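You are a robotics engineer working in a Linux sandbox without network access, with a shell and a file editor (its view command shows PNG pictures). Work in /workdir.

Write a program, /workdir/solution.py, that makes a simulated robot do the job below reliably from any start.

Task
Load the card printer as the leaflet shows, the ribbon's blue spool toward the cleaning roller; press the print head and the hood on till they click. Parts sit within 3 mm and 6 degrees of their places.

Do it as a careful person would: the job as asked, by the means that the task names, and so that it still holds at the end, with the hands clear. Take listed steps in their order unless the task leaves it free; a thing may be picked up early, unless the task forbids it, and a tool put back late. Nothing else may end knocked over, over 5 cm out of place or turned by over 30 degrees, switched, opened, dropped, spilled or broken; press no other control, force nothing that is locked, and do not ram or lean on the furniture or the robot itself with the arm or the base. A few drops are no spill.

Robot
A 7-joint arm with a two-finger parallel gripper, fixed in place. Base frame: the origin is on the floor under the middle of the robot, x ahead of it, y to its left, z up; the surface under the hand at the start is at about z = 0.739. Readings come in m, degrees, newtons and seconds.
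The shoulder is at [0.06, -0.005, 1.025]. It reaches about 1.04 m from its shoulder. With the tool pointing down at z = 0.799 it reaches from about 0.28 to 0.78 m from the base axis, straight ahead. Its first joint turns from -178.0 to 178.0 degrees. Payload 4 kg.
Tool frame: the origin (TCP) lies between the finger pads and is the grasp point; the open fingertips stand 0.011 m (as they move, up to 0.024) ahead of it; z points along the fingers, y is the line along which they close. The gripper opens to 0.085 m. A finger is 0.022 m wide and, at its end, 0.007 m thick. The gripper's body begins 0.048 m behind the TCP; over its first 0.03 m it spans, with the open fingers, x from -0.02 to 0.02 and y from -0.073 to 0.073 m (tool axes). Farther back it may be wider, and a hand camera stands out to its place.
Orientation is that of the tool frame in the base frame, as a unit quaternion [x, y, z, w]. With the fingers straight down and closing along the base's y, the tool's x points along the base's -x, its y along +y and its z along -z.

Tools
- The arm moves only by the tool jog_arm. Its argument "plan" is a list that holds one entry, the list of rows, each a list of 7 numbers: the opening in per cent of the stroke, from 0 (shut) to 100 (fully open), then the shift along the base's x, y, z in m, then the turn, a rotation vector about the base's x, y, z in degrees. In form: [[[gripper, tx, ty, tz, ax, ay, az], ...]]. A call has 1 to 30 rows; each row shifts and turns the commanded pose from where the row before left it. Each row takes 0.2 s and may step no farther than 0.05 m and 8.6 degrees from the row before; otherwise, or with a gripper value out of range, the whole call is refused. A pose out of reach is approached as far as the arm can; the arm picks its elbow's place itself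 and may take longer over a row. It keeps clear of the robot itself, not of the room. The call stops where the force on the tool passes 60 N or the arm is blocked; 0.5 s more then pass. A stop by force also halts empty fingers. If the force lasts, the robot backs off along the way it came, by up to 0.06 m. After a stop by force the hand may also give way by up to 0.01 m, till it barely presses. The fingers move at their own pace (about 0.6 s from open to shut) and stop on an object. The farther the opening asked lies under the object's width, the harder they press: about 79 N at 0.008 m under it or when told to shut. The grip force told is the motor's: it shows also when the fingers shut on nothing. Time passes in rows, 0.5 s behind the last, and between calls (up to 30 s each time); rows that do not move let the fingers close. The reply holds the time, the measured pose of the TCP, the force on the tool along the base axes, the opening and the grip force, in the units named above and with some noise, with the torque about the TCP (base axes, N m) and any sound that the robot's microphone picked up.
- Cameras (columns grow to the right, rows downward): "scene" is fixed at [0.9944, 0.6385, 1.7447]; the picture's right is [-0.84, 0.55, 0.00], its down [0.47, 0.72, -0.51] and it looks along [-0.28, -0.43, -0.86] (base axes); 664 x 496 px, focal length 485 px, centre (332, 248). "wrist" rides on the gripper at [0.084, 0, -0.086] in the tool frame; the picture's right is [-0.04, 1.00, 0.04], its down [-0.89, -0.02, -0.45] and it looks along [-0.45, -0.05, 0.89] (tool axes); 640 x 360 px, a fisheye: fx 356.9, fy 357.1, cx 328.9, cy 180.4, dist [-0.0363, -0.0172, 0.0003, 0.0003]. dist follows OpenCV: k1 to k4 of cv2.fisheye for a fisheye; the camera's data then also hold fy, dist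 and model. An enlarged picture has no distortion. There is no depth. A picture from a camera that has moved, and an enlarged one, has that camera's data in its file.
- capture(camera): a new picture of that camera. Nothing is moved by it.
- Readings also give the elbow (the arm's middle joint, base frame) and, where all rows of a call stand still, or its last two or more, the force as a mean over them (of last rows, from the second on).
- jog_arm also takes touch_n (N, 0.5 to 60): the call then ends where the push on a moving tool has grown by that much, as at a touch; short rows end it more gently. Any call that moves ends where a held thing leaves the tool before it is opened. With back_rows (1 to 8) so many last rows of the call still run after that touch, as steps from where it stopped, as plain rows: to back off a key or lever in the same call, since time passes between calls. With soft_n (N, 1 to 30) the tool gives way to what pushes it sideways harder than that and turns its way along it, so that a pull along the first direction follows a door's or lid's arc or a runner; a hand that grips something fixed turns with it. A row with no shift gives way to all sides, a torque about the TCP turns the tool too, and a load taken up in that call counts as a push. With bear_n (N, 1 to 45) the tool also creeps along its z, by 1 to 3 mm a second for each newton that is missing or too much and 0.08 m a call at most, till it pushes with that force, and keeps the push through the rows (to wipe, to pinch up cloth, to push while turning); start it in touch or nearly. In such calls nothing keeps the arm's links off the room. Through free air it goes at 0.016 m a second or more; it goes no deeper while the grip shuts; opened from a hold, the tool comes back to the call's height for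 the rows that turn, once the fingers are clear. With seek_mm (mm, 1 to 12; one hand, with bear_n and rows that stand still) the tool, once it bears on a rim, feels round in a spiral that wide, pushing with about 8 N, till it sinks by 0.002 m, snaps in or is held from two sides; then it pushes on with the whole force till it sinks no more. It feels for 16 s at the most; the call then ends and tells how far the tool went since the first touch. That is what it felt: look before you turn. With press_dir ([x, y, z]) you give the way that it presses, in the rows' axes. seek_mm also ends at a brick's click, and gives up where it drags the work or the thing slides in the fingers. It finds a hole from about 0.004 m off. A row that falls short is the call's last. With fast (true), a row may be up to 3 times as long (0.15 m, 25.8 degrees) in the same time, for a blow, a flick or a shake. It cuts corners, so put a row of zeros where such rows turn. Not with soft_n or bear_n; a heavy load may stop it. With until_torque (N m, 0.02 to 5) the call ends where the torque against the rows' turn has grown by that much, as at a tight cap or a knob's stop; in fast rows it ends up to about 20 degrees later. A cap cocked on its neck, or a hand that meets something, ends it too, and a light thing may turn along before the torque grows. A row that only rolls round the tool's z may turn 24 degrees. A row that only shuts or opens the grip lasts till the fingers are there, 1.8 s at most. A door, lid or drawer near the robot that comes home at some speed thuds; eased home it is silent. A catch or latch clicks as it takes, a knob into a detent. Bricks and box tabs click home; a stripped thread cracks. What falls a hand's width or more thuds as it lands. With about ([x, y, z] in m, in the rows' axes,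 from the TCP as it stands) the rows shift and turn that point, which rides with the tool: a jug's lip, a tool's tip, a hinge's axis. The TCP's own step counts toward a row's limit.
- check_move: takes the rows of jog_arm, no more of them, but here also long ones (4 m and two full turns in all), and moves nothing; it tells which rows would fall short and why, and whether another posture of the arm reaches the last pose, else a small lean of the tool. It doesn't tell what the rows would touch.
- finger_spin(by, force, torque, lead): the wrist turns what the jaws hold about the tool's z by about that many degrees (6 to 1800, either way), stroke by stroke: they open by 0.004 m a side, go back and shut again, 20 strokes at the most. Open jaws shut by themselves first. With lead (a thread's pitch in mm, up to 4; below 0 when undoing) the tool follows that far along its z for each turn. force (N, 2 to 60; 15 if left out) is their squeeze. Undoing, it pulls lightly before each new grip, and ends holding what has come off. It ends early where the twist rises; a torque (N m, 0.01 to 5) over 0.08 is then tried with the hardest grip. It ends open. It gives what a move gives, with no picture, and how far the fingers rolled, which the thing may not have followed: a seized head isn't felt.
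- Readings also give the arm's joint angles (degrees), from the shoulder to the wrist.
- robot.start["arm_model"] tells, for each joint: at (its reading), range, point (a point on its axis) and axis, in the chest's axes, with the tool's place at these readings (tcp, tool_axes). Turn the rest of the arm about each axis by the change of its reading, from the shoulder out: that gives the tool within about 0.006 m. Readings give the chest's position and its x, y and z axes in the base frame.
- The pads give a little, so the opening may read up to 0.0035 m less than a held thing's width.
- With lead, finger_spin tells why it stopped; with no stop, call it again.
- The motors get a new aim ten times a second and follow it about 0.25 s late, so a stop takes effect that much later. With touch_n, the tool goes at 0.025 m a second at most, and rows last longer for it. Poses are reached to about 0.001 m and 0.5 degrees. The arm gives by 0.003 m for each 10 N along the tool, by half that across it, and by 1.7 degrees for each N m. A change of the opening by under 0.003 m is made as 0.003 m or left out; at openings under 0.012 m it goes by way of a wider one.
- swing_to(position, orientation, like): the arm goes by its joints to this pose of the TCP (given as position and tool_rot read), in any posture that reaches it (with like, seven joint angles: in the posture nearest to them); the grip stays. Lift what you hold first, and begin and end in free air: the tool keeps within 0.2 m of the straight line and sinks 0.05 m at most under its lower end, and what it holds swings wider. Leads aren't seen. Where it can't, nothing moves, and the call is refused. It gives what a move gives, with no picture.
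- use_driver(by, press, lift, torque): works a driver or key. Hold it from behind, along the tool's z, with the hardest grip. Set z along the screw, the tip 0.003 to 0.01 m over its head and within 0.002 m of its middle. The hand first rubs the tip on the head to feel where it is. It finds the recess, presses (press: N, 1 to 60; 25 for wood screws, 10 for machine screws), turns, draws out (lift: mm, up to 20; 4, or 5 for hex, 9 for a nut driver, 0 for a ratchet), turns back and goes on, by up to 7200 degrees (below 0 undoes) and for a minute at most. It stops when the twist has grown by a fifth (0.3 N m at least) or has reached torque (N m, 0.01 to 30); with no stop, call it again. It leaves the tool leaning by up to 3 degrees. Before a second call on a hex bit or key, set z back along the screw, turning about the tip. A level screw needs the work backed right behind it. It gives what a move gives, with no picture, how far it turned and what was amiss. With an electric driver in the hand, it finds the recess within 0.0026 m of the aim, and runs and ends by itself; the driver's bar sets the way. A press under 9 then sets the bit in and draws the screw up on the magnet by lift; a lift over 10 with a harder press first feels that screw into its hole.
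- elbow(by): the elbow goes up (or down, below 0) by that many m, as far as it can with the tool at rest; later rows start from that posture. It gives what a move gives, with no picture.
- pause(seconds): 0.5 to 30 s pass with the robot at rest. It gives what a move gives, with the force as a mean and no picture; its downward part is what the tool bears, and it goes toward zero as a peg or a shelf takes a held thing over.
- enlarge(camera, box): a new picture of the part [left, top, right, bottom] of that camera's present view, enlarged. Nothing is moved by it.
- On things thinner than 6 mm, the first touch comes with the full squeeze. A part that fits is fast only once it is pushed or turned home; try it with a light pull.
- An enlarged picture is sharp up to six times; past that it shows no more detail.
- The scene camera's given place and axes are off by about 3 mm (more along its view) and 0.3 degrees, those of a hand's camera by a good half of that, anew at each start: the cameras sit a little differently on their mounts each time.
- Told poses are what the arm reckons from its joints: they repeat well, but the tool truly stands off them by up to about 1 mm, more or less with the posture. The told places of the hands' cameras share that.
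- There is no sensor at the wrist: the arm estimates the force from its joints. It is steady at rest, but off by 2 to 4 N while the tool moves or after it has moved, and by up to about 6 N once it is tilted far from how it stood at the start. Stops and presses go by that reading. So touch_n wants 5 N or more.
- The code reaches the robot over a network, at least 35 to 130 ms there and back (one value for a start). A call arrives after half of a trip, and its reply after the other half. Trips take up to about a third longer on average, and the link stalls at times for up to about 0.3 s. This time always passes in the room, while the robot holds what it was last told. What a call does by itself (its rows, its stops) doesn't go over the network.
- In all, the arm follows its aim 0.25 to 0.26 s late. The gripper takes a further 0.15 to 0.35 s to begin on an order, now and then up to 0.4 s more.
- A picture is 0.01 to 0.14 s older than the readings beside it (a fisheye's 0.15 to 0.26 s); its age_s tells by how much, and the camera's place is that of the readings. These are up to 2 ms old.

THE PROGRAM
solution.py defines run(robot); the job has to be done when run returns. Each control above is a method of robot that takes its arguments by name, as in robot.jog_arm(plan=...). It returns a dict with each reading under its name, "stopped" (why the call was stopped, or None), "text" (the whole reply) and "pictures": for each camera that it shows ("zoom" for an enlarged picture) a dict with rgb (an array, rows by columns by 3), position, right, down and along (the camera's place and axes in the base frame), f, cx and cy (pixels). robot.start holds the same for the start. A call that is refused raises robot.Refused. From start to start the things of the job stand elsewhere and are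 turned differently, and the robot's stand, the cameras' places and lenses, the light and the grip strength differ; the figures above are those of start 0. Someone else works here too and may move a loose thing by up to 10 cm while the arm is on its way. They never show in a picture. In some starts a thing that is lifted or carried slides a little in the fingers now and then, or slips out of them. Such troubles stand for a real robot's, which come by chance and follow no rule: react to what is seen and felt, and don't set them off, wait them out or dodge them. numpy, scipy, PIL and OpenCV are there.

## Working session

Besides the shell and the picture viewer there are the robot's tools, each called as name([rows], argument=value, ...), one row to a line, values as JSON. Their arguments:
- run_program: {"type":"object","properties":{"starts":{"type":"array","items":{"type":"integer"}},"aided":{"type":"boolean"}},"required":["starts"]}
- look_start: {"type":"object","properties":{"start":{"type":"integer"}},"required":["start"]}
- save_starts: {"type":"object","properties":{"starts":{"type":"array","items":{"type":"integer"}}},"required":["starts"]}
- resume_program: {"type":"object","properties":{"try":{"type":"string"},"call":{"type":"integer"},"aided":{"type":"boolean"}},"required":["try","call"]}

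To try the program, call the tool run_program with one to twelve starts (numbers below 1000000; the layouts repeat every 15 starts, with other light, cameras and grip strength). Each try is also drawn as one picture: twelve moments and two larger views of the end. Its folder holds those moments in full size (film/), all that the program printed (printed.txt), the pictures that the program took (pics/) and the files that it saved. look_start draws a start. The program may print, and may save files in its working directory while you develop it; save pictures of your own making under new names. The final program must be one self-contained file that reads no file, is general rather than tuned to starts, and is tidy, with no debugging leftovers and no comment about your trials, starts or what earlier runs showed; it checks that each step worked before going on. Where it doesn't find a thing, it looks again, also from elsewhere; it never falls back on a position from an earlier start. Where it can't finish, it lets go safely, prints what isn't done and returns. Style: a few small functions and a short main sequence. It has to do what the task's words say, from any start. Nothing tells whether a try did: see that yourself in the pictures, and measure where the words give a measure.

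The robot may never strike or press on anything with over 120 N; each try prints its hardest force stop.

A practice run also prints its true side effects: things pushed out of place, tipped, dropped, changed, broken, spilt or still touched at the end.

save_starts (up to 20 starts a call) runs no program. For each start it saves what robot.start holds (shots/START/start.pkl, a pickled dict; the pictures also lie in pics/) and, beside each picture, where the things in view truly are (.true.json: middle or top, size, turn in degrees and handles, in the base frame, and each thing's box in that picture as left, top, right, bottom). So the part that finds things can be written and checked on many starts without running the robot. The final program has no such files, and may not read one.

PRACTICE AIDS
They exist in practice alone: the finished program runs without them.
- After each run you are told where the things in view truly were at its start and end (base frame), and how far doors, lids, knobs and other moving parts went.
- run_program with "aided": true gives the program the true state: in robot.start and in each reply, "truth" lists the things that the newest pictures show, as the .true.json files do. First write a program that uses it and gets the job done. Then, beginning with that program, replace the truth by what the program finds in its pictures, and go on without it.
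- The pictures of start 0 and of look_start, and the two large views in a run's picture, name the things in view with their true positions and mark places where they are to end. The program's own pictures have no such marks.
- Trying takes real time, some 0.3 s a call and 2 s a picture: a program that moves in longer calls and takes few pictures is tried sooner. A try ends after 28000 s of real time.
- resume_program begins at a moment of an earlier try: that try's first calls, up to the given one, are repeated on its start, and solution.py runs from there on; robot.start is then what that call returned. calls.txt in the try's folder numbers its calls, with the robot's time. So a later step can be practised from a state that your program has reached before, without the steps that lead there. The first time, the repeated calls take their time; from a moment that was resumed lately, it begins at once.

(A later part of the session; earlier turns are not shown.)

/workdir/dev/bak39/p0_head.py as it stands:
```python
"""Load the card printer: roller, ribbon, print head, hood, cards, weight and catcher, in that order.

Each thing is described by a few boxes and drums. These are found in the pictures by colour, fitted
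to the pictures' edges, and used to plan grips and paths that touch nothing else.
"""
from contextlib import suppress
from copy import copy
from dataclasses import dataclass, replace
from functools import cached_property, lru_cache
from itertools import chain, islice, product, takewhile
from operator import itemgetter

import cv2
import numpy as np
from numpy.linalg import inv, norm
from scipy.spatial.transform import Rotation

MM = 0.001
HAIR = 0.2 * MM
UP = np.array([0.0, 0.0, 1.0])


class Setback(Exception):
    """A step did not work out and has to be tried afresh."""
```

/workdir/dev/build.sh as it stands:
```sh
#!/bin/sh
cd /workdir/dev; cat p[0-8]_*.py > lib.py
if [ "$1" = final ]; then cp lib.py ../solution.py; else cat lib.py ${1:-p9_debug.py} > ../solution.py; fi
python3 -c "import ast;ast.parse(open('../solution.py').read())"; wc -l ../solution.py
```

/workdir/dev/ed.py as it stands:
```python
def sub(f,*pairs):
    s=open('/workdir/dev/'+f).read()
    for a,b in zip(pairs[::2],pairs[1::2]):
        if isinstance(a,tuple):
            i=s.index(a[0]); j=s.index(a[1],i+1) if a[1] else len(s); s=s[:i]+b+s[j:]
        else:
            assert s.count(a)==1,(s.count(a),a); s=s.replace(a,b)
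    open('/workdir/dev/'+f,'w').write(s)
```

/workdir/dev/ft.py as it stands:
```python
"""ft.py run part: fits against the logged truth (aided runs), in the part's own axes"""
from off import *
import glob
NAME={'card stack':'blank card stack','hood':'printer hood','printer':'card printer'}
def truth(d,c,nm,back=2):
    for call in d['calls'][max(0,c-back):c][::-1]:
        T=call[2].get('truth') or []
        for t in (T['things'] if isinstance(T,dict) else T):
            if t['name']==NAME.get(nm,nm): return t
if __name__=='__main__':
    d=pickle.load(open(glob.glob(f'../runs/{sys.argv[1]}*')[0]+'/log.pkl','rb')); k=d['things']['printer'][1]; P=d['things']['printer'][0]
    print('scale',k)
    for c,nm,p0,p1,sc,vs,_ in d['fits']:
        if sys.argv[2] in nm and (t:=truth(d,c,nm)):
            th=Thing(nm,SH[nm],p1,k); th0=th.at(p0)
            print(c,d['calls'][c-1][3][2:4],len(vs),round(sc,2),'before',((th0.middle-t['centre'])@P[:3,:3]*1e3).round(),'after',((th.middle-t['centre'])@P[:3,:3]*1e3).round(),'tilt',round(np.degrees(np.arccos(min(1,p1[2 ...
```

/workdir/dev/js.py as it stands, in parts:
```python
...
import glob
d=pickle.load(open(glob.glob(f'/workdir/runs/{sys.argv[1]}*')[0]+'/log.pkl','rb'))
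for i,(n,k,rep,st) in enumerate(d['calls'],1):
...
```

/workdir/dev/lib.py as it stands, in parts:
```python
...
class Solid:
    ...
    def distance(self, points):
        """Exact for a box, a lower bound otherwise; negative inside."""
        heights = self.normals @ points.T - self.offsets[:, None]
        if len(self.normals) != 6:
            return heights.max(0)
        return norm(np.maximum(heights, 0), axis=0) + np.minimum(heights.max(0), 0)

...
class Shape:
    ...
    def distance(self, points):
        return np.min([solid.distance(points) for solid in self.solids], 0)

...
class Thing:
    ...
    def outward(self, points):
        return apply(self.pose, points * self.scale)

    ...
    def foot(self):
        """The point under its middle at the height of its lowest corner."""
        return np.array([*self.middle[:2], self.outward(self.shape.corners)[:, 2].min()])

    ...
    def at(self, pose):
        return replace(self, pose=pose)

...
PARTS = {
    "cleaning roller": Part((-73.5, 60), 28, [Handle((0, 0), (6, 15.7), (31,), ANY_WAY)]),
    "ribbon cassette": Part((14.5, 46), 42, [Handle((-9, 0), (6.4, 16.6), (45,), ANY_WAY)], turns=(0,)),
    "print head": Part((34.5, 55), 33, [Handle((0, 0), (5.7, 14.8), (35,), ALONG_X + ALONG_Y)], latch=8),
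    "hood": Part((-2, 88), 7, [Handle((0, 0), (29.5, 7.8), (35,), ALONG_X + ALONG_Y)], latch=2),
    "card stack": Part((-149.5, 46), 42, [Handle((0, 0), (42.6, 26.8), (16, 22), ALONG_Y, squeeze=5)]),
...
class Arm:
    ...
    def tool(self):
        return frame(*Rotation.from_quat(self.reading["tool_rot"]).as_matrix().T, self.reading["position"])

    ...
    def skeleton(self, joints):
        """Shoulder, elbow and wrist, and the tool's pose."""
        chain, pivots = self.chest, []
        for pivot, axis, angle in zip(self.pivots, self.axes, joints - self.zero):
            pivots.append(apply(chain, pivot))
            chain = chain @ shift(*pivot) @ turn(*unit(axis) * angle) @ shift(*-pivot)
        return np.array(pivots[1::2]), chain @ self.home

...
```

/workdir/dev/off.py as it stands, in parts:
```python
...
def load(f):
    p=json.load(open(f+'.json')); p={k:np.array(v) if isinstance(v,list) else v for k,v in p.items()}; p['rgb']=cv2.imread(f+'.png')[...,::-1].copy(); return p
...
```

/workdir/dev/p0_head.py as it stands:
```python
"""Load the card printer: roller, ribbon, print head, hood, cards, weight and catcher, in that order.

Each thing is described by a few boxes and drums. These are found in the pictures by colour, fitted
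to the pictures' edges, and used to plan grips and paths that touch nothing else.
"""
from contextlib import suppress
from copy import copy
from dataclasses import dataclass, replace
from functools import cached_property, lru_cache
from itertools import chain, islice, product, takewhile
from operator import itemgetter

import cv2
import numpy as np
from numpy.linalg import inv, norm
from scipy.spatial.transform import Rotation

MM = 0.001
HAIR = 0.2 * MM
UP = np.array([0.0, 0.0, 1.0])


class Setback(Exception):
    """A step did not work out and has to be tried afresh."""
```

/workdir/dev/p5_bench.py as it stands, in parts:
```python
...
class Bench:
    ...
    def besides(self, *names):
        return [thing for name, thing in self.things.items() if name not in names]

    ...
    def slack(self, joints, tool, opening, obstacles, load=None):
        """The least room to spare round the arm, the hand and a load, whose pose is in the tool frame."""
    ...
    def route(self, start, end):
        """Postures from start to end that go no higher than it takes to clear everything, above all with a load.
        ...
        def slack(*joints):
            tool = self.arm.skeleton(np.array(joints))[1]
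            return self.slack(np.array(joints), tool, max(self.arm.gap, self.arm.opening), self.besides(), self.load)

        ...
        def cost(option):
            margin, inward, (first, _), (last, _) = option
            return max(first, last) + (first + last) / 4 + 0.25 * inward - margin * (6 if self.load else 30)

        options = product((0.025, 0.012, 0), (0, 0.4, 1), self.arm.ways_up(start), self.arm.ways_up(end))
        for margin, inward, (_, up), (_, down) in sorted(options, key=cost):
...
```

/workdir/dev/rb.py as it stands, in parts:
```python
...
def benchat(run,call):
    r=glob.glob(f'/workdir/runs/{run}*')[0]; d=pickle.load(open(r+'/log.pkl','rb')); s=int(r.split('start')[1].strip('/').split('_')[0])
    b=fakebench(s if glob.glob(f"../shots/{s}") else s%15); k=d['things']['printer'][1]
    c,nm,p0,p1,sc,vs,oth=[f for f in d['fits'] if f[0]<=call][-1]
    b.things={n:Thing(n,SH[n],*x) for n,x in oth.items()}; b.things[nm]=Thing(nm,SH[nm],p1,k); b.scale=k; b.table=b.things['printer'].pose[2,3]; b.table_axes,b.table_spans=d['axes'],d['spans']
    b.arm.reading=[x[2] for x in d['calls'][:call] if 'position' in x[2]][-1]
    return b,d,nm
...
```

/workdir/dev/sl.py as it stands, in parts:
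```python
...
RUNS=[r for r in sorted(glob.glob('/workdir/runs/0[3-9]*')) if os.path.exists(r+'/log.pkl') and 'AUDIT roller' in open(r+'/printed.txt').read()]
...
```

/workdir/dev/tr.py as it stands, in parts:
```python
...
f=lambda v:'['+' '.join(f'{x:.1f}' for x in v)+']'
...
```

```bash
cd /workdir/dev; export OMP_NUM_THREADS=1; python3 - <<'EOF'
from sl import *
for r in RUNS[-18:]:
    d=pickle.load(open(r+'/log.pkl','rb')); T=d['things']; P,k=T['printer']
    print(r[-11:],*[f"{n[-4:]} {((inv(P)@T[n][0])[:3,3]*1e3-np.array([PARTS[n].seat[0],0,PARTS[n].seat[1]])*k).round()}" for n in ('print head','hood')],round(min(f[4] for f in d['fits'] if f[1]=='printer'),2))
EOF
python3 tr.py 040_start69 298 316; python3 tr.py 040_start69 371 386
```

```text
038_start61 head [-0. -0.  0.] hood [-0. -0.  0.] 0.35
038_start62 head [ 0. -1. -1.] hood [ 1. -0. -1.] 0.06
038_start63 head [ 0. -1.  0.] hood [-0.  0. -0.] 0.14
038_start64 head [-1. -0. -2.] hood [-0. -0.  1.] 0.17
038_start65 head [ 0. -1.  0.] hood [-0. -0.  0.] 0.21
038_start66 head [-0.  1.  1.] hood [ 0. -0.  0.] 0.08
039_start67 head [-0. -0. -0.] hood [ 0. -0.  1.] 0.23
039_start68 head [-0.  1. -0.] hood [-0. -0.  0.] 0.21
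039_start69 head [-249. -232.  -45.] hood [ 404. -165.  -84.] 0.7
039_start70 head [ 0. -1.  1.] hood [-0.  0.  1.] 0.17
039_start71 head [ 0. -0.  0.] hood [-0.  0. -0.] 0.25
039_start72 head [-2. -0. -2.] hood [-1. -0.  1.] 0.21
040_start69 head [0. 0. 1.] hood [-0. -0. -3.] 0.24
040_start70 head [-0. -1.  1.] hood [0. 0. 0.] 0.2
040_start73 head [-0. -1.  0.] hood [ 0. -1.  1.] 0.22
040_start74 head [-0. -1.  0.] hood [ 0. -0.  1.] 0.21
040_start84 head [-1.  0.  0.] hood [-0.  1. -0.] 0.26
040_start87 head [0. 0. 1.] hood [-0.  0. -0.] 0.3
   fit hood [85, 86] 0.45 [0.2 0.0 -3.4] [0.1 0.1 0.0]
   fit hood [85, 86] 0.60 [-0.2 0.4 -3.6] [1.0 2.5 -0.1]
   fit hood [85, 86] 0.59 [-0.2 0.4 0.6] [1.2 2.6 -0.1]
   fit printer [85, 86] 0.68 [0.1 -0.0 0.0] [0.0 0.0 -0.0]
   298 SIGHT in hand [-0.43 -0.28 3.8 ] [ 0.65 -2.39 0.13] printer [ 0.01 -0.01] -0.01
299 glide<line_up [-1.5 -0.0 3.2] g44 [633.3 -172.6 895.3] F[-0.5 -0.1 0.2] gap57.2/22 
300 glide<lower [0.1 0.2 -15.1] g44 [633.8 -172.7 887.0] F[-2.3 -1.8 3.2] gap57.2/22 stopped in row 8: the force on the tool changed by as much a
301 glide<press [-0.8 -0.0 -3.0] g44 [633.8 -172.8 887.0] F[-3.0 -1.6 7.1] gap57.2/22 
302 glide<press [-0.4 -0.2 -3.0] g44 [633.7 -172.9 887.0] F[-2.1 -1.1 10.9] gap57.2/21 
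303 glide<press [-0.2 -0.1 -3.0] g44 [633.7 -173.0 886.9] F[-3.3 -0.6 15.3] gap57.2/22 
304 glide<press [-0.5 -0.1 -3.0] g44 [633.7 -173.0 886.9] F[-5.0 -0.1 19.5] gap57.2/22 
305 glide<press [-0.7 0.0 -3.0] g44 [633.7 -173.0 886.8] F[-5.0 -0.5 23.0] gap57.2/22 
306 glide<press [-0.7 -0.0 -3.0] g44 [633.6 -172.9 886.7] F[-5.0 -0.5 27.0] gap57.2/22 
307 glide<press [-0.8 -0.0 -3.0] g44 [633.5 -173.0 886.5] F[-6.6 0.8 31.2] gap57.2/21 
308 glide<press [-1.0 0.2 -3.0] g44 [633.4 -172.8 886.5] F[-6.4 0.7 34.8] gap57.2/22 
309 glide<press [-0.9 0.2 -3.0] g44 [633.3 -172.8 886.4] F[-5.8 0.5 36.8] gap57.2/22 
310 glide<press [-0.9 0.1 -3.0] g44 [633.2 -172.5 881.2] F[-3.8 -0.5 32.3] gap57.2/22  heard: snap
311 ease<goes_home [6.4 0.2 24.2] g44 [633.5 -172.5 881.3] F[0.1 -2.7 0.8] gap57.2/22 
312 ease<let_go [0.3 0.0 0.1] g44 [633.7 -172.5 881.4] F[-2.6 -0.7 0.6] gap57.2/22 
313 settle<set_jaws [0.0 0.0 0.0] g65 [633.7 -172.5 881.3] F[-0.9 -1.8 1.1] gap65.2/0 
314 glide<let_go [-2.3 0.3 60.0] g65 [630.9 -171.3 941.3] F[0.3 0.2 -0.6] gap65.2/0 
315 swing_to<swing<travel  [440.4 -287.9 948.1] F[2.4 -0.4 1.3] gap65.2/0 
316 settle<travel [0.0 0.0 0.0] g65 [440.7 -288.0 948.0] F[2.5 -0.5 1.2] gap65.2/0 
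   fit card weight [103, 104] 0.43 [0.1 0.1 -1.0] [-0.1 0.0 -0.7]
   fit card weight [103, 104] 0.48 [0.7 0.5 0.8] [1.5 -5.8 -1.2]
   fit card weight [103, 104] 0.44 [0.7 0.4 1.0] [0.0 -1.0 -0.3]
   fit printer [103, 104] 0.33 [-0.1 0.1 0.0] [0.0 0.0 -0.0]
   371 SIGHT in hand [ 0.24 -0.07 0.62] [-0.13 -0.07 1.11] printer [-0.17 -0.02] -0.02
372 glide<insert [0.3 -2.2 -4.5] g9 [647.1 -33.5 890.6] F[-0.8 -0.3 -0.1] gap20.8/22 
373 glide<insert [-0.7 0.2 -24.8] g9 [646.3 -32.6 866.0] F[-2.3 0.4 -0.9] gap20.8/22 
   fit card weight [105, 106] 0.48 [0.1 -0.1 -0.8] [-0.1 0.0 -1.0]
   fit card weight [105, 106] 0.53 [0.9 0.5 1.3] [-0.6 -0.6 0.4]
   fit card weight [105, 106] 0.53 [1.0 0.7 1.5] [-0.6 -0.6 0.3]
   fit printer [105, 106] 0.24 [0.2 0.1 0.0] [0.0 0.0 -0.0]
   375 SIGHT in hand [-0.15 0.18 -0.07] [ 0.02 -0.01 0.27] printer [0.11 0.06] 0.01
376 glide<line_up [0.2 -0.4 -1.3] g9 [646.2 -33.9 864.5] F[-0.8 -0.6 -1.1] gap20.8/22 
377 glide<line_up [0.3 0.9 0.2] g9 [646.7 -32.8 864.6] F[-1.0 -1.8 -1.8] gap20.8/22 
378 glide<lower [-0.2 -0.2 -11.9] g9 [647.7 -32.5 859.3] F[-2.7 -0.6 8.4] gap20.8/21 
379 ease<goes_home [1.1 0.7 6.4] g9 [648.1 -32.5 859.6] F[-1.5 -1.3 0.9] gap20.8/22 
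380 feel_round<lower [0.0 0.0 0.0] g9 [653.7 -34.8 858.0] F[0.5 5.6 9.1] gap20.8/22 
381 swing_to<feel_round<lower  [653.3 -34.7 857.9] F[-1.0 0.1 2.7] gap20.8/21 
382 ease<goes_home [-0.4 0.1 -0.1] g9 [653.5 -34.8 857.9] F[-1.4 0.2 2.3] gap20.8/22 
383 ease<let_go [0.2 -0.1 0.0] g9 [653.6 -34.8 857.9] F[-1.3 0.1 2.3] gap20.8/22 
384 settle<set_jaws [0.0 0.0 0.0] g29 [653.6 -34.8 858.0] F[-0.6 -0.2 2.7] gap29.2/0 
385 glide<let_go [-1.0 0.2 60.0] g29 [652.7 -34.6 918.3] F[0.8 -0.4 -0.4] gap29.2/0 
```

run_program(starts=[75,76,77,78,79,80], aided=true)

```text
start 75: the program ran to its end; ended at 608 s after 292 calls; force stops 0; side effects: none; picture: runs/041_start75/film.png
truly, at the start (base frame, m): cleaning roller middle [0.701, -0.131, 0.765], turned -118.0 degrees; ribbon cassette middle [0.704, 0.598, 0.773], turned -156.0 degrees; blank card stack middle [0.513, -0.125, 0.759], turned 173.0 degrees; card weight middle [0.822, 0.33, 0.754], turned -168.0 degrees; card catcher middle [0.695, -0.294, 0.758], turned 100.0 degrees; print head middle [0.51, 0.018, 0.749], turned -29.0 degrees; printer hood middle [0.469, 0.399, 0.769], turned -129.0 degrees; card printer leaflet middle [0.343, 0.055, 0.863], turned 88.0 degrees; print head rest middle [0.58, -0.278, 0.749], turned 52.0 degrees; card printer middle [0.678, 0.147, 0.788], turned 108.0 degrees
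truly, at the end (base frame, m): blank card stack middle [0.724, 0.002, 0.805], turned 108.0 degrees; card weight middle [0.724, 0.003, 0.839], turned 108.0 degrees; card catcher middle [0.627, 0.294, 0.774], turned 108.0 degrees; printer hood middle [0.677, 0.145, 0.858], turned 109.0 degrees; card printer middle [0.676, 0.147, 0.788], turned 108.0 degrees; card printer leaflet middle [0.343, 0.055, 0.863], turned 88.0 degrees
The printer is loaded.
AUDIT roller 0,-1,0/0,0 ssette 0,-1,0/0,0  stack -1,-1,-1/0,0 weight 0,-1,0/0,0 atcher 0,1,0/0,0 t head 0,0,1/1,0 hood 0,0,0/1,0 leaflet 3/-3 leant [] seeks [283] maxF 17

start 76: the program ran to its end; ended at 686 s after 327 calls; force stops 0; side effects: none; picture: runs/041_start76/film.png
truly, at the start (base frame, m): cleaning roller middle [0.763, -0.152, 0.766], turned -63.0 degrees; ribbon cassette middle [0.587, 0.497, 0.773], turned -48.0 degrees; blank card stack middle [0.605, -0.142, 0.76], turned 16.0 degrees; card weight middle [0.544, 0.103, 0.755], turned 154.0 degrees; card catcher middle [0.831, 0.33, 0.759], turned 108.0 degrees; print head middle [0.66, -0.357, 0.751], turned 28.0 degrees; printer hood middle [0.5, 0.287, 0.77], turned -113.0 degrees; card printer leaflet middle [0.366, -0.049, 0.866], turned 91.0 degrees; card printer middle [0.705, 0.149, 0.787], turned 96.0 degrees
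truly, at the end (base frame, m): blank card stack middle [0.719, 0.01, 0.803], turned 96.0 degrees; card weight middle [0.719, 0.011, 0.834], turned 96.0 degrees; card catcher middle [0.691, 0.291, 0.774], turned 96.0 degrees; printer hood middle [0.705, 0.147, 0.852], turned -84.0 degrees; card printer middle [0.705, 0.149, 0.787], turned 96.0 degrees
The printer is loaded.
AUDIT roller 0,0,0/0,0 ssette 0,0,0/0,0  stack 0,1,0/0,0 weight 1,1,0/0,0 atcher 0,-1,0/0,0 t head 0,0,1/-1,0 hood 0,0,0/0,0 leaflet 1/-0 leant [] seeks [] maxF 13

start 77: the program ran to its end; ended at 582 s after 297 calls; force stops 0; side effects: none; picture: runs/041_start77/film.png
truly, at the start (base frame, m): cleaning roller middle [0.59, -0.458, 0.767], turned -25.0 degrees; ribbon cassette middle [0.66, 0.427, 0.775], turned 147.0 degrees; blank card stack middle [0.464, -0.003, 0.76], turned -97.0 degrees; card weight middle [0.837, 0.21, 0.755], turned 98.0 degrees; card catcher middle [0.661, -0.315, 0.759], turned 102.0 degrees; print head middle [0.478, -0.231, 0.75], turned 138.0 degrees; printer hood middle [0.466, 0.188, 0.771], turned 84.0 degrees; card printer leaflet middle [0.31, -0.138, 0.875], turned 87.0 degrees; card printer middle [0.663, 0.012, 0.79], turned 104.0 degrees
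truly, at the end (base frame, m): blank card stack middle [0.699, -0.138, 0.808], turned -77.0 degrees; card weight middle [0.699, -0.137, 0.842], turned 103.0 degrees; card catcher middle [0.627, 0.165, 0.776], turned 104.0 degrees; printer hood middle [0.663, 0.01, 0.861], turned 104.0 degrees; card printer middle [0.663, 0.012, 0.79], turned 104.0 degrees
ribbon cassette: it no longer lies where it was seen
The printer is loaded.
AUDIT roller 0,1,0/-1,0 ssette 0,-1,0/-1,0  stack 0,1,0/-1,0 weight 1,1,0/-1,0 atcher 0,-2,0/0,0 t head -1,0,1/0,1 hood 0,0,-1/0,0 leaflet 4/-3 leant [] seeks [] maxF 22

start 78: the program ran to its end; ended at 676 s after 333 calls; force stops 0; side effects: none; picture: runs/041_start78/film.png
truly, at the start (base frame, m): cleaning roller middle [0.698, -0.286, 0.77], turned 78.0 degrees; ribbon cassette middle [0.762, 0.323, 0.778], turned 7.0 degrees; blank card stack middle [0.473, 0.026, 0.764], turned 113.0 degrees; card weight middle [0.626, -0.387, 0.759], turned 178.0 degrees; card catcher middle [0.639, 0.369, 0.763], turned 95.0 degrees; print head middle [0.519, -0.29, 0.754], turned 38.0 degrees; printer hood middle [0.384, 0.267, 0.774], turned -58.0 degrees; card printer middle [0.634, -0.032, 0.792], turned 100.0 degrees
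truly, at the end (base frame, m): blank card stack middle [0.66, -0.176, 0.81], turned 100.0 degrees; card weight middle [0.66, -0.176, 0.843], turned 100.0 degrees; card catcher middle [0.608, 0.124, 0.779], turned 100.0 degrees; printer hood middle [0.634, -0.029, 0.863], turned -80.0 degrees; card printer middle [0.633, -0.027, 0.792], turned 100.0 degrees
card weight: it no longer lies where it was seen
The printer is loaded.
AUDIT roller 0,-1,0/0,0 ssette 0,-1,0/0,0  stack 0,-1,1/0,0 weight 0,-1,0/0,0 atcher -1,-2,1/0,0 t head 0,-1,1/0,1 hood 0,-1,1/0,0 leaflet 4/0 leant [] seeks [] maxF 34

start 79: the program ran to its end; ended at 568 s after 285 calls; force stops 0; side effects: none; picture: runs/041_start79/film.png
truly, at the start (base frame, m): cleaning roller middle [0.646, -0.183, 0.759], turned 130.0 degrees; ribbon cassette middle [0.567, 0.397, 0.767], turned -109.0 degrees; blank card stack middle [0.48, -0.114, 0.753], turned -102.0 degrees; card weight middle [0.705, 0.356, 0.748], turned -45.0 degrees; card catcher middle [0.766, -0.201, 0.752], turned 13.0 degrees; print head middle [0.593, -0.372, 0.743], turned -13.0 degrees; printer hood middle [0.394, 0.3, 0.763], turned -74.0 degrees; card printer leaflet middle [0.314, -0.037, 0.871], turned 88.0 degrees; card printer middle [0.62, 0.084, 0.781], turned 88.0 degrees; print head rest middle [0.489, -0.305, 0.743], turned 133.0 degrees
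truly, at the end (base frame, m): card weight middle [0.614, -0.064, 0.831], turned -92.0 degrees; card catcher middle [0.626, 0.236, 0.768], turned -92.0 degrees; printer hood middle [0.619, 0.082, 0.85], turned -92.0 degrees; card printer middle [0.62, 0.084, 0.781], turned 88.0 degrees
The printer is loaded.
AUDIT roller 1,0,0/0,0 ssette 0,0,0/0,0  stack 0,2,-1/0,0 weight 0,1,0/0,0 atcher 1,-1,0/0,0 t head 0,0,0/-1,0 hood 0,1,0/0,0 leaflet 4/-6 leant [] seeks [] maxF 18

start 80: the program ran to its end; ended at 714 s after 340 calls; force stops 0; side effects: none; picture: runs/041_start80/film.png
truly, at the start (base frame, m): cleaning roller middle [0.763, -0.07, 0.759], turned 40.0 degrees; ribbon cassette middle [0.422, 0.406, 0.767], turned -94.0 degrees; blank card stack middle [0.601, -0.111, 0.754], turned 138.0 degrees; card weight middle [0.472, 0.199, 0.749], turned 99.0 degrees; card catcher middle [0.555, 0.444, 0.753], turned -176.0 degrees; print head middle [0.462, -0.028, 0.744], turned 29.0 degrees; printer hood middle [0.466, 0.611, 0.763], turned -23.0 degrees; print head rest middle [0.538, -0.169, 0.744], turned 49.0 degrees; card printer leaflet middle [0.307, 0.05, 0.877], turned 88.0 degrees; card printer middle [0.669, 0.149, 0.781], turned 58.0 degrees
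truly, at the end (base frame, m): blank card stack middle [0.594, 0.027, 0.798], turned 59.0 degrees; card weight middle [0.596, 0.027, 0.829], turned 58.0 degrees; card catcher middle [0.746, 0.273, 0.768], turned -122.0 degrees; printer hood middle [0.668, 0.148, 0.847], turned 58.0 degrees; card printer middle [0.669, 0.149, 0.781], turned 58.0 degrees
The printer is loaded.
AUDIT roller 0,-1,0/0,0 ssette 1,0,0/1,0  stack -1,-1,1/1,0 weight 1,-3,0/0,0 atcher 0,0,1/0,0 t head 0,0,1/0,0 hood 1,0,0/0,0 leaflet 3/1 leant [] seeks [] maxF 38
```

```bash
cd /workdir/dev; export OMP_NUM_THREADS=1; cat > pm.py <<'EOF'
"""when did the printer truly move"""
from sl import *
for r in glob.glob(f'/workdir/runs/{sys.argv[1]}*'):
    d=pickle.load(open(r+'/log.pkl','rb')); last=None
    for c in range(1,len(d['calls'])+1):
        t=truth(d,c,'printer',1)
        if t:
            if last and norm(np.subtract(t['centre'],last[1]['centre']))>.0015: print(r[-11:],last[0],c,d['calls'][c-1][3][:4],np.subtract(t['centre'],last[1]['centre'])*1e3)
            if not last or norm(np.subtract(t['centre'],last[1]['centre']))>.0015 or t['centre']==last[1]['centre']: last=(c,t)
EOF
python3 pm.py 04; python3 pm.py 03[89]
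```

```text
041_start78 53 54 ['swing_to', 'swing', 'travel', 'insert'] [-1.  5.  0.]
041_start75 282 283 ['jog', 'feel_round', 'lower', 'insert'] [-2.  0.  0.]
039_start69 112 461 ['jog', 'glide', 'line_up', 'insert'] [-2.  1.  0.]
039_start70 122 404 ['jog', 'feel_round', 'lower', 'insert'] [-2.  0.  0.]
```

```bash
cd /workdir/dev; export OMP_NUM_THREADS=1; python3 tr.py 041_start78 42 58; python3 - <<'EOF'
from sl import *
d=pickle.load(open('/workdir/runs/041_start78/log.pkl','rb'))
for c in (52,53,54,55): print(c,d['calls'][c-1][2]['text'][:420].replace('\n',' | '),'\n',truth(d,c,'printer',1),truth(d,c,'cleaning roller',1))
EOF
```

```text
42 settle<set_jaws [0.0 0.0 0.0] g54 [658.4 -277.0 965.7] F[-0.9 1.3 -0.1] gap54.1/0 
43 swing_to<swing<travel  [658.4 -257.1 910.1] F[-1.1 0.3 0.9] gap54.1/0 
44 swing_to<swing<travel  [699.9 -276.2 859.2] F[-0.1 0.1 0.6] gap54.1/0 
45 settle<travel [0.0 0.0 0.0] g54 [699.7 -275.9 859.8] F[-0.2 0.0 0.8] gap54.1/0 
   fit cleaning roller [15] 0.74 [-0.2 -0.3 -0.0] [-0.0 0.0 0.0]
47 glide<pick [-2.9 -11.7 -59.2] g54 [696.4 -288.2 800.3] F[-0.5 -0.4 0.1] gap54.1/0 
   fit cleaning roller [16] 0.59 [0.2 -0.1 0.0] [-0.0 0.0 0.2]
49 glide<pick [0.5 0.5 0.3] g54 [697.2 -287.5 800.3] F[0.1 0.8 -0.6] gap54.1/0 
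50 settle<set_jaws [0.0 0.0 0.0] g20 [697.1 -287.4 800.3] F[0.2 0.8 -0.5] gap32.3/62 
51 glide<rise [0.0 0.0 35.0] g20 [697.3 -287.5 835.8] F[1.4 0.4 1.3] gap32.3/61 
53 swing_to<swing<travel  [661.4 -270.4 885.9] F[-0.3 1.6 0.0] gap32.3/62 
54 swing_to<swing<travel  [648.0 -104.7 923.9] F[-0.2 -0.1 -0.1] gap32.3/62 
55 settle<travel [0.0 0.0 0.0] g20 [647.9 -105.1 923.7] F[-0.3 -0.1 -0.2] gap32.3/62 
   fit cleaning roller [18, 19] 0.69 [0.0 -0.0 -0.2] [-0.0 -0.1 -0.2]
   fit cleaning roller [18, 19] 0.68 [0.2 -0.0 -0.2] [-0.0 -0.4 -0.2]
   fit cleaning roller [18, 19] 0.68 [0.1 -0.0 -0.0] [-0.0 -0.3 -0.0]
   fit printer [18, 19] 0.68 [-0.6 4.7 -0.0] [0.0 -0.0 -0.8]
   57 SIGHT in hand [ 0.07 -0.08 0.34] [0.08 0.01 0.23] printer [-0.59 4.5 ] -0.79
58 glide<insert [-1.7 3.4 -4.5] g20 [645.8 -102.0 920.0] F[-0.4 0.2 -0.8] gap32.3/62 
52 2.12 times; it has an f, cx and cy of its own 
 {'name': 'card printer', 'centre': [0.634, -0.032, 0.792], 'size': [0.417, 0.152, 0.096], 'yaw': 100.0, 'tilt': 0, 'foot_top_z': [0.744, 0.84]} {'name': 'cleaning roller', 'centre': [0.698, -0.286, 0.805], 'size': [0.024, 0.081, 0.051], 'yaw': 78.0, 'tilt': 0, 'foot_top_z': [0.78, 0.83]}
53 t: 167.7 | position: [0.6614, -0.2704, 0.8859] | tool_rot: [-0.626, 0.775, -0.055, -0.068] | wrist_force: [-0.3, 1.6, 0.0] | torque: [-0.14, 0.03, -0.24] | finger_gap: 0.0323 | gripper_force: 61.9 | joint angles: [-18.9, 55.0, 2.3, 48.8, 8.3, 75.0, -84.0] | elbow: [0.385, -0.1169, 1.2658] | chest position: [-0.0001, -0.0, 1.0246] | chest axes: [[1.0, 0.0, 0.0], [0.0, 1.0, 0.0], [0.0, 0.0, 1.0]] 
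 {'name': 'card printer', 'centre': [0.634, -0.032, 0.792], 'size': [0.417, 0.152, 0.096], 'yaw': 100.0, 'tilt': 0, 'foot_top_z': [0.744, 0.84]} {'name': 'cleaning roller', 'centre': [0.662, -0.269, 0.855], 'size': [0.024, 0.081, 0.051], 'yaw': 78.0, 'tilt': 0, 'foot_top_z': [0.83, 0.88]}
54 t: 169.4 | position: [0.648, -0.1047, 0.9239] | tool_rot: [0.765, -0.638, 0.066, 0.056] | wrist_force: [-0.2, -0.1, -0.1] | torque: [-0.14, 0.08, -0.15] | finger_gap: 0.0323 | gripper_force: 61.7 | joint angles: [-4.8, 42.6, 0.9, 67.0, 9.8, 68.0, -77.7] | elbow: [0.3438, -0.0289, 1.3341] | chest position: [-0.0001, -0.0, 1.0246] | chest axes: [[1.0, 0.0001, 0.0], [-0.0001, 1.0, 0.0], [0.0, 0.0, 1.0]] 
 {'name': 'card printer', 'centre': [0.633, -0.027, 0.792], 'size': [0.417, 0.152, 0.096], 'yaw': 100.0, 'tilt': 0, 'foot_top_z': [0.744, 0.84]} {'name': 'cleaning roller', 'centre': [0.648, -0.103, 0.893], 'size': [0.024, 0.081, 0.051], 'yaw': 100.0, 'tilt': 0, 'foot_top_z': [0.868, 0.918]}
55 t: 170.6 | position: [0.6479, -0.1051, 0.9237] | tool_rot: [0.765, -0.638, 0.066, 0.056] | wrist_force: [-0.3, -0.1, -0.2] | mean force: [-0.24, -0.17, -0.19] | torque: [-0.15, 0.08, -0.15] | finger_gap: 0.0323 | gripper_force: 61.6 | joint angles: [-4.8, 42.6, 0.9, 67.0, 9.8, 68.0, -77.7] | elbow: [0.3438, -0.0289, 1.3341] | joints allow a turn about the tool's z of: [130.0, -280.0] | chest position: [-0.0001, -0.0, 1.0246] | chest axes: [ 
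 {'name': 'card printer', 'centre': [0.633, -0.027, 0.792], 'size': [0.417, 0.152, 0.096], 'yaw': 100.0, 'tilt': 0, 'foot_top_z': [0.744, 0.84]} {'name': 'cleaning roller', 'centre': [0.648, -0.103, 0.893], 'size': [0.024, 0.081, 0.051], 'yaw': 100.0, 'tilt': 0, 'foot_top_z': [0.868, 0.918]}
```

```bash
cd /workdir/dev; export OMP_NUM_THREADS=1; python3 - <<'EOF'
from rb import *
b,d,nm=benchat('041_start78',50); p=b.things[nm]; b.load=p.at(inv(b.arm.tool)@p.pose); del b.things[nm]; b.arm.opening=20
J=[np.array(d['calls'][c-1][2]['joint angles']) for c in (51,53,54)]
sl=lambda j,L,O:b.slack(j,b.arm.skeleton(j)[1],32,O,L)
for a,c in zip(J,J[1:]):
    print([round(sl(j,b.load,b.besides())*1e3) for j in np.linspace(a,c,19)]); print([round(sl(j,None,b.besides())*1e3) for j in np.linspace(a,c,19)])
for c in (53,54): print(d['calls'][c-1][1])
print(b.things['printer'].pose, b.things['printer'].scale)
for j in np.linspace(J[1],J[2],10): T=b.arm.skeleton(j)[1]; t=b.load.at(T@b.load.pose); print(T[:3,3],t.foot,b.things['printer'].distance(t.outward(t.shape.corners)).min())
EOF
```

```text
[18, 20, 22, 23, 23, 21, 20, 19, 18, 16, 15, 14, 12, 11, 10, 9, 8, 7, 5]
[18, 20, 22, 23, 25, 27, 28, 30, 29, 28, 27, 27, 27, 27, 27, 28, 28, 30, 28]
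[5, 3, 2, 4, 6, 9, 11, 14, 17, 19, 22, 23, 25, 27, 27, 26, 27, 29, 32]
[28, 29, 32, 34, 36, 39, 41, 41, 41, 41, 41, 41, 41, 41, 41, 41, 41, 41, 41]
{'position': [0.6611406044789351, -0.27047559325102644, 0.8851021451718155], 'like': [-19.6941753968435, 55.195259335397814, 0.0, 48.5865041124645, 10.264542231725477, 75.22015306096925, -84.92714423225296], 'orientation': [-0.6262726695218266, 0.7747224428169397, -0.054044015911851394, -0.06831489112835018]}
{'position': [0.6478369168466673, -0.10485514327900614, 0.9238972401910339], 'like': [-5.246443365388325, 42.55899854424011, 0.0, 67.12606330555408, 10.434709363936516, 67.90235043132355, -78.02567655199645], 'orientation': [0.7655752101641292, -0.6373682760628123, 0.06729150424274877, 0.055929703267731334]}
[[-0.1832 -0.9831  0.      0.6338]
 [ 0.9831 -0.1832  0.0001 -0.0316]
 [-0.0001  0.      1.      0.7443]
 [ 0.      0.      0.      1.    ]] 1.0095464896744961
[ 0.6605 -0.271   0.8862] [ 0.6608 -0.2693  0.8301] 0.003783792087696379
[ 0.6622 -0.2522  0.891 ] [ 0.6623 -0.2505  0.8349] 0.002467395498129898
[ 0.6631 -0.2334  0.8956] [ 0.6631 -0.2317  0.8396] 0.006438485389184097
[ 0.6632 -0.2147  0.9002] [ 0.6632 -0.213   0.8441] 0.010946573502021394
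[ 0.6625 -0.196   0.9045] [ 0.6624 -0.1943  0.8485] 0.01685358587940885
[ 0.661  -0.1775  0.9088] [ 0.6609 -0.1758  0.8527] 0.02120165736174662
[ 0.6588 -0.1591  0.9129] [ 0.6586 -0.1574  0.8568] 0.02522203968658485
[ 0.6559 -0.1409  0.9168] [ 0.6556 -0.1392  0.8608] 0.02486457767162614
[ 0.6522 -0.1229  0.9206] [ 0.6518 -0.1213  0.8646] 0.02688867914891346
[ 0.6478 -0.1052  0.9243] [ 0.6473 -0.1036  0.8682] 0.03044704508838163
```

```bash
cd /workdir/dev; export OMP_NUM_THREADS=1; cat > rt.py <<'EOF'
from rb import *
out=[]
for r in sorted(glob.glob('/workdir/runs/03[89]*')+glob.glob('/workdir/runs/04[01]*'))[int(sys.argv[2])::2]:
    d=pickle.load(open(r+'/log.pkl','rb')); C=d['calls']
    for c in range(1,len(C)):
        if C[c-1][3][:4]==['jog','glide','rise','pick']:
            e=c
            while e<len(C) and (C[e][0] in('enlarge','swing_to')): e+=1
            if C[e-1][0]!='swing_to' or C[e-1][2].get('stopped') or 'like' not in C[e-1][1]: continue
            b,_,nm=benchat(r[-11:],c); p=b.things[nm]; T=b.arm.tool.copy(); T[:3,3]=C[c-2][2]['position']
            b.load=p.at(inv(T)@p.pose); del b.things[nm]; b.arm.opening=0
            J=[b.arm.joints]+b.route(b.arm.joints,np.array(C[e-1][1]['like']))
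            js=[j for a,z in zip(J,J[1:]) for j in np.linspace(a,z,12)]
            S=[b.slack(j,b.arm.skeleton(j)[1],b.arm.gap,b.besides(),b.load)*1e3 for j in js]
            out.append((r[-11:],c,nm[-6:],round(min(S)),round(min(S[0],S[-1])),round((max(b.load.at(b.arm.skeleton(j)[1]@b.load.pose).foot[2] for j in js)-b.table)*1e3)))
pickle.dump(out,open(f'/tmp/rt{sys.argv[1]}{sys.argv[2]}.pkl','wb'))
EOF
(python3 rt.py a 0 & python3 rt.py a 1; wait)
python3 - <<'EOF'
from ed import sub
sub('p5_bench.py','''0.25 * inward - margin * (6 if self.load else 30)

        options = product((0.025, 0.012, 0), (0, 0.4, 1)''','''0.25 * inward + margin_costs[margin]

        margin_costs = {0.025: 0, 0.012: 0.08 if self.load else 0.4, 0: 0.75}
        options = product(margin_costs, (0, 0.4, 1)''')
EOF
./build.sh; (python3 rt.py b 0 & python3 rt.py b 1; wait); python3 - <<'EOF'
import pickle
A,B=([x for p in '01' for x in pickle.load(open(f'/tmp/rt{k}{p}.pkl','rb'))] for k in 'ab'); print(len(A))
for a,b in zip(A,B):
    if a!=b or a[3]<min(10,a[4]-3): print(a,b[3:])
EOF
```

```text
1615 ../solution.pyTraceback (most recent call last):
  File "/workdir/dev/rt.py", line 10, in <module>
    b,_,nm=benchat(r[-11:],c); p=b.things[nm]; T=b.arm.tool.copy(); T[:3,3]=C[c-2][2]['position']
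                                                                            ~~~~~~~~~^^^^^^^^^^^^
KeyError: 'position'
Traceback (most recent call last):
  File "/workdir/dev/rt.py", line 10, in <module>
    b,_,nm=benchat(r[-11:],c); p=b.things[nm]; T=b.arm.tool.copy(); T[:3,3]=C[c-2][2]['position']
                                                                            ~~~~~~~~~^^^^^^^^^^^^
KeyError: 'position'
Traceback (most recent call last):
  File "<stdin>", line 2, in <module>
  File "<stdin>", line 2, in <genexpr>
FileNotFoundError: [Errno 2] No such file or directory: '/tmp/rta1.pkl'
```

```bash
cd /workdir/dev; export OMP_NUM_THREADS=1; sed -i "s/T\[:3,3\]=C\[c-2\]\[2\]\['position'\]/T[:3,3]=[x[2]['position'] for x in C[:c-1] if 'position' in x[2]][-1]/" rt.py
python3 rt.py b 1; cat bak39/p[0-8]_*.py > lib.py; python3 rt.py a 1; ./build.sh;  python3 - <<'EOF'
import pickle
A,B=([x for p in '01' for x in pickle.load(open(f'/tmp/rt{k}{p}.pkl','rb'))] for k in 'ab'); print(len(A))
for a,b in zip(A,B):
    if a!=b or a[3]<min(10,a[4]-3): print(a,b[3:])
EOF
```

```text
1615 ../solution.py
202
('038_start61', 172, 't head', 2, 11, 85) (9, 11, 154)
('038_start63', 54, 'roller', 1, 19, 124) (19, 19, 124)
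('040_start69', 366, 'weight', 3, 3, 119) (1, 3, 119)
('038_start62', 248, 'weight', 3, 15, 136) (15, 15, 168)
('041_start76', 142, 't head', 2, 7, 108) (7, 7, 201)
('041_start78', 51, 'roller', 1, 18, 124) (18, 18, 124)
```

run_program(starts=[81,82,83,85,86,88], aided=true)

```text
start 81: the program ran to its end; ended at 610 s after 308 calls; force stops 0; side effects: none; picture: runs/042_start81/film.png
truly, at the start (base frame, m): cleaning roller middle [0.616, 0.243, 0.774], turned -76.0 degrees; ribbon cassette middle [0.82, -0.364, 0.782], turned -134.0 degrees; blank card stack middle [0.783, 0.131, 0.768], turned -51.0 degrees; card weight middle [0.779, -0.099, 0.763], turned -1.0 degrees; card catcher middle [0.641, -0.368, 0.767], turned 8.0 degrees; print head middle [0.492, 0.166, 0.758], turned -33.0 degrees; printer hood middle [0.468, -0.454, 0.778], turned -169.0 degrees
truly, at the end (base frame, m): blank card stack middle [0.558, 0.055, 0.815], turned -70.0 degrees; card weight middle [0.559, 0.055, 0.849], turned 110.0 degrees; card catcher middle [0.663, -0.237, 0.783], turned -70.0 degrees; printer hood middle [0.61, -0.088, 0.869], turned -70.0 degrees; card printer middle [0.61, -0.09, 0.797], turned -70.0 degrees
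The printer is loaded.
AUDIT roller 0,1,1/0,0 ssette 0,0,1/0,0  stack 0,1,0/0,0 weight 0,2,0/0,0 atcher 0,0,0/0,0 t head 0,1,0/0,0 hood 0,1,1/0,0 leaflet 3/1 leant [] seeks [] maxF 39

start 82: the program ran to its end; ended at 738 s after 362 calls; force stops 0; side effects: none; picture: runs/042_start82/film.png
truly, at the start (base frame, m): cleaning roller middle [0.534, -0.291, 0.758], turned 7.0 degrees; ribbon cassette middle [0.717, 0.551, 0.766], turned -142.0 degrees; blank card stack middle [0.478, -0.023, 0.752], turned 117.0 degrees; card weight middle [0.719, -0.099, 0.747], turned -13.0 degrees; card catcher middle [0.54, 0.451, 0.751], turned 72.0 degrees; print head middle [0.467, -0.281, 0.742], turned -160.0 degrees; printer hood middle [0.363, 0.461, 0.762], turned -41.0 degrees; card printer leaflet middle [0.297, -0.004, 0.86], turned 87.0 degrees; card printer middle [0.592, 0.171, 0.781], turned 121.0 degrees; print head rest middle [0.514, -0.136, 0.742], turned 86.0 degrees
truly, at the end (base frame, m): blank card stack middle [0.67, 0.042, 0.799], turned 121.0 degrees; card weight middle [0.669, 0.043, 0.832], turned -60.0 degrees; card catcher middle [0.514, 0.303, 0.767], turned 121.0 degrees; printer hood middle [0.593, 0.17, 0.851], turned -59.0 degrees; card printer middle [0.592, 0.171, 0.781], turned 121.0 degrees
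card weight: the arm was stopped on its way: the held thing left the tool; the commanded pose is now the measured one
card weight: it did not come up with the hand
card weight: the arm was stopped on its way: the held thing left the tool; the commanded pose is now the measured one
The printer is loaded.
AUDIT roller 0,0,0/0,0 ssette 0,-1,0/0,0  stack 0,0,0/0,0 weight 1,0,0/-1,0 atcher 0,-1,0/0,0 t head 0,0,0/0,0 hood 1,0,0/0,0 leaflet 3/-3 leant [] seeks [320] maxF 41

start 83: the program ran to its end; ended at 710 s after 343 calls; force stops 0; side effects: none; picture: runs/042_start83/film.png
truly, at the start (base frame, m): cleaning roller middle [0.622, 0.288, 0.768], turned 75.0 degrees; ribbon cassette middle [0.768, -0.356, 0.776], turned 146.0 degrees; blank card stack middle [0.489, 0.174, 0.763], turned 104.0 degrees; card weight middle [0.762, 0.029, 0.758], turned 84.0 degrees; card catcher middle [0.492, -0.273, 0.762], turned -11.0 degrees; print head middle [0.741, 0.232, 0.753], turned -156.0 degrees; printer hood middle [0.53, -0.453, 0.772], turned -99.0 degrees; card printer middle [0.622, -0.054, 0.789], turned -72.0 degrees
truly, at the end (base frame, m): blank card stack middle [0.579, 0.078, 0.805], turned 108.0 degrees; card weight middle [0.579, 0.078, 0.836], turned 109.0 degrees; card catcher middle [0.666, -0.188, 0.776], turned -71.0 degrees; printer hood middle [0.621, -0.052, 0.854], turned -72.0 degrees; card printer middle [0.622, -0.054, 0.789], turned -72.0 degrees
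print head: the arm was stopped on its way: the held thing left the tool; the commanded pose is now the measured one
The printer is loaded.
AUDIT roller 0,0,0/0,0 ssette 0,0,0/0,0  stack 0,0,0/0,0 weight 0,0,0/1,0 atcher -1,0,0/1,0 t head 0,0,0/0,0 hood 0,0,0/0,0 leaflet 4/0 leant [] seeks [334] maxF 33

start 85: the program ran to its end; ended at 880 s after 375 calls; force stops 0; side effects: none; picture: runs/042_start85/film.png
truly, at the start (base frame, m): cleaning roller middle [0.516, 0.036, 0.76], turned -122.0 degrees; ribbon cassette middle [0.72, 0.749, 0.769], turned 80.0 degrees; blank card stack middle [0.643, -0.138, 0.754], turned 144.0 degrees; card weight middle [0.708, 0.594, 0.749], turned -132.0 degrees; card catcher middle [0.507, 0.236, 0.753], turned 60.0 degrees; print head middle [0.418, -0.12, 0.744], turned 10.0 degrees; printer hood middle [0.42, 0.532, 0.764], turned -109.0 degrees; card printer leaflet middle [0.346, 0.174, 0.862], turned 86.0 degrees; card printer middle [0.699, 0.266, 0.783], turned 64.0 degrees
truly, at the end (base frame, m): card weight middle [0.634, 0.129, 0.835], turned -116.0 degrees; card catcher middle [0.766, 0.407, 0.77], turned 64.0 degrees; printer hood middle [0.698, 0.265, 0.855], turned -116.0 degrees; card printer middle [0.699, 0.267, 0.783], turned 64.0 degrees; card printer leaflet middle [0.346, 0.174, 0.862], turned 86.0 degrees
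The printer is loaded.
AUDIT roller 0,-1,1/1,0 ssette 0,-1,1/0,0  stack 0,-1,0/0,0 weight 0,-2,0/0,0 atcher -1,1,1/0,0 t head -1,0,0/0,0 hood 0,0,1/0,0 leaflet 3/-1 leant [] seeks [] maxF 29

start 86: the program ran to its end; ended at 925 s after 387 calls; force stops 0; side effects: none; picture: runs/042_start86/film.png
truly, at the start (base frame, m): cleaning roller middle [0.771, -0.027, 0.753], turned 82.0 degrees; ribbon cassette middle [0.674, 0.763, 0.761], turned -35.0 degrees; blank card stack middle [0.76, 0.033, 0.748], turned 6.0 degrees; card weight middle [0.55, 0.604, 0.743], turned -132.0 degrees; card catcher middle [0.489, 0.13, 0.747], turned 111.0 degrees; print head middle [0.6, -0.138, 0.739], turned -1.0 degrees; printer hood middle [0.384, 0.549, 0.757], turned -151.0 degrees; card printer leaflet middle [0.312, 0.181, 0.873], turned 93.0 degrees
truly, at the end (base frame, m): cleaning roller middle [0.626, 0.293, 0.81], turned 89.0 degrees; ribbon cassette middle [0.628, 0.376, 0.804], turned 89.0 degrees; blank card stack middle [0.76, 0.033, 0.748], turned 6.0 degrees; card weight middle [0.55, 0.604, 0.743], turned -132.0 degrees; card catcher middle [0.489, 0.13, 0.747], turned 111.0 degrees; print head middle [0.64, -0.079, 0.756], turned 90.0 degrees; printer hood middle [0.384, 0.549, 0.757], turned -151.0 degrees; print head rest middle [0.511, 0.009, 0.753], turned 74.0 degrees
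print head: it did not come up with the hand
print head: the arm was stopped on its way: the held thing left the tool; the commanded pose is now the measured one
print head: it no longer lies where it was seen
print head: the arm was stopped on its way: the held thing left the tool; the commanded pose is now the measured one
Not done: print head, hood, card stack, card weight, card catcher
AUDIT roller 0,0,0/0,0 ssette 0,-1,-1/0,0  stack -186,-139,-44/-83,0 weight 381,81,-79/-41,0 atcher -378,134,-15/22,0 t head -473,-21,-52/1,0 hood 185,246,-83/-60,0 leaflet 7/-12 leant [304, 305] seeks [] maxF 6

start 88: the program ran to its end; ended at 811 s after 403 calls; force stops 0; side effects: none; picture: runs/042_start88/film.png
truly, at the start (base frame, m): cleaning roller middle [0.676, -0.247, 0.764], turned -1.0 degrees; ribbon cassette middle [0.45, 0.402, 0.771], turned -172.0 degrees; blank card stack middle [0.566, 0.504, 0.758], turned -69.0 degrees; card weight middle [0.778, -0.116, 0.753], turned 103.0 degrees; card catcher middle [0.546, -0.196, 0.757], turned 179.0 degrees; print head middle [0.659, -0.418, 0.749], turned 80.0 degrees; printer hood middle [0.356, 0.257, 0.768], turned -171.0 degrees; card printer middle [0.642, 0.075, 0.785], turned 68.0 degrees; card printer leaflet middle [0.366, -0.116, 0.865], turned 84.0 degrees
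truly, at the end (base frame, m): card weight middle [0.591, -0.055, 0.832], turned 68.0 degrees; card catcher middle [0.696, 0.208, 0.772], turned -112.0 degrees; printer hood middle [0.642, 0.073, 0.85], turned 68.0 degrees; card printer middle [0.642, 0.075, 0.785], turned 68.0 degrees
ribbon cassette: it no longer lies where it was seen
card stack: the arm was stopped on its way: the held thing left the tool; the commanded pose is now the measured one
card weight: it does not sit in its place
The printer is loaded.
AUDIT roller 0,-1,0/0,0 ssette 1,-1,-1/0,0  stack 0,-2,-1/0,0 weight 1,-1,0/0,0 atcher 0,0,0/0,0 t head 0,-1,0/0,0 hood 0,-1,0/0,0 leaflet 4/-6 leant [] seeks [] maxF 36
```

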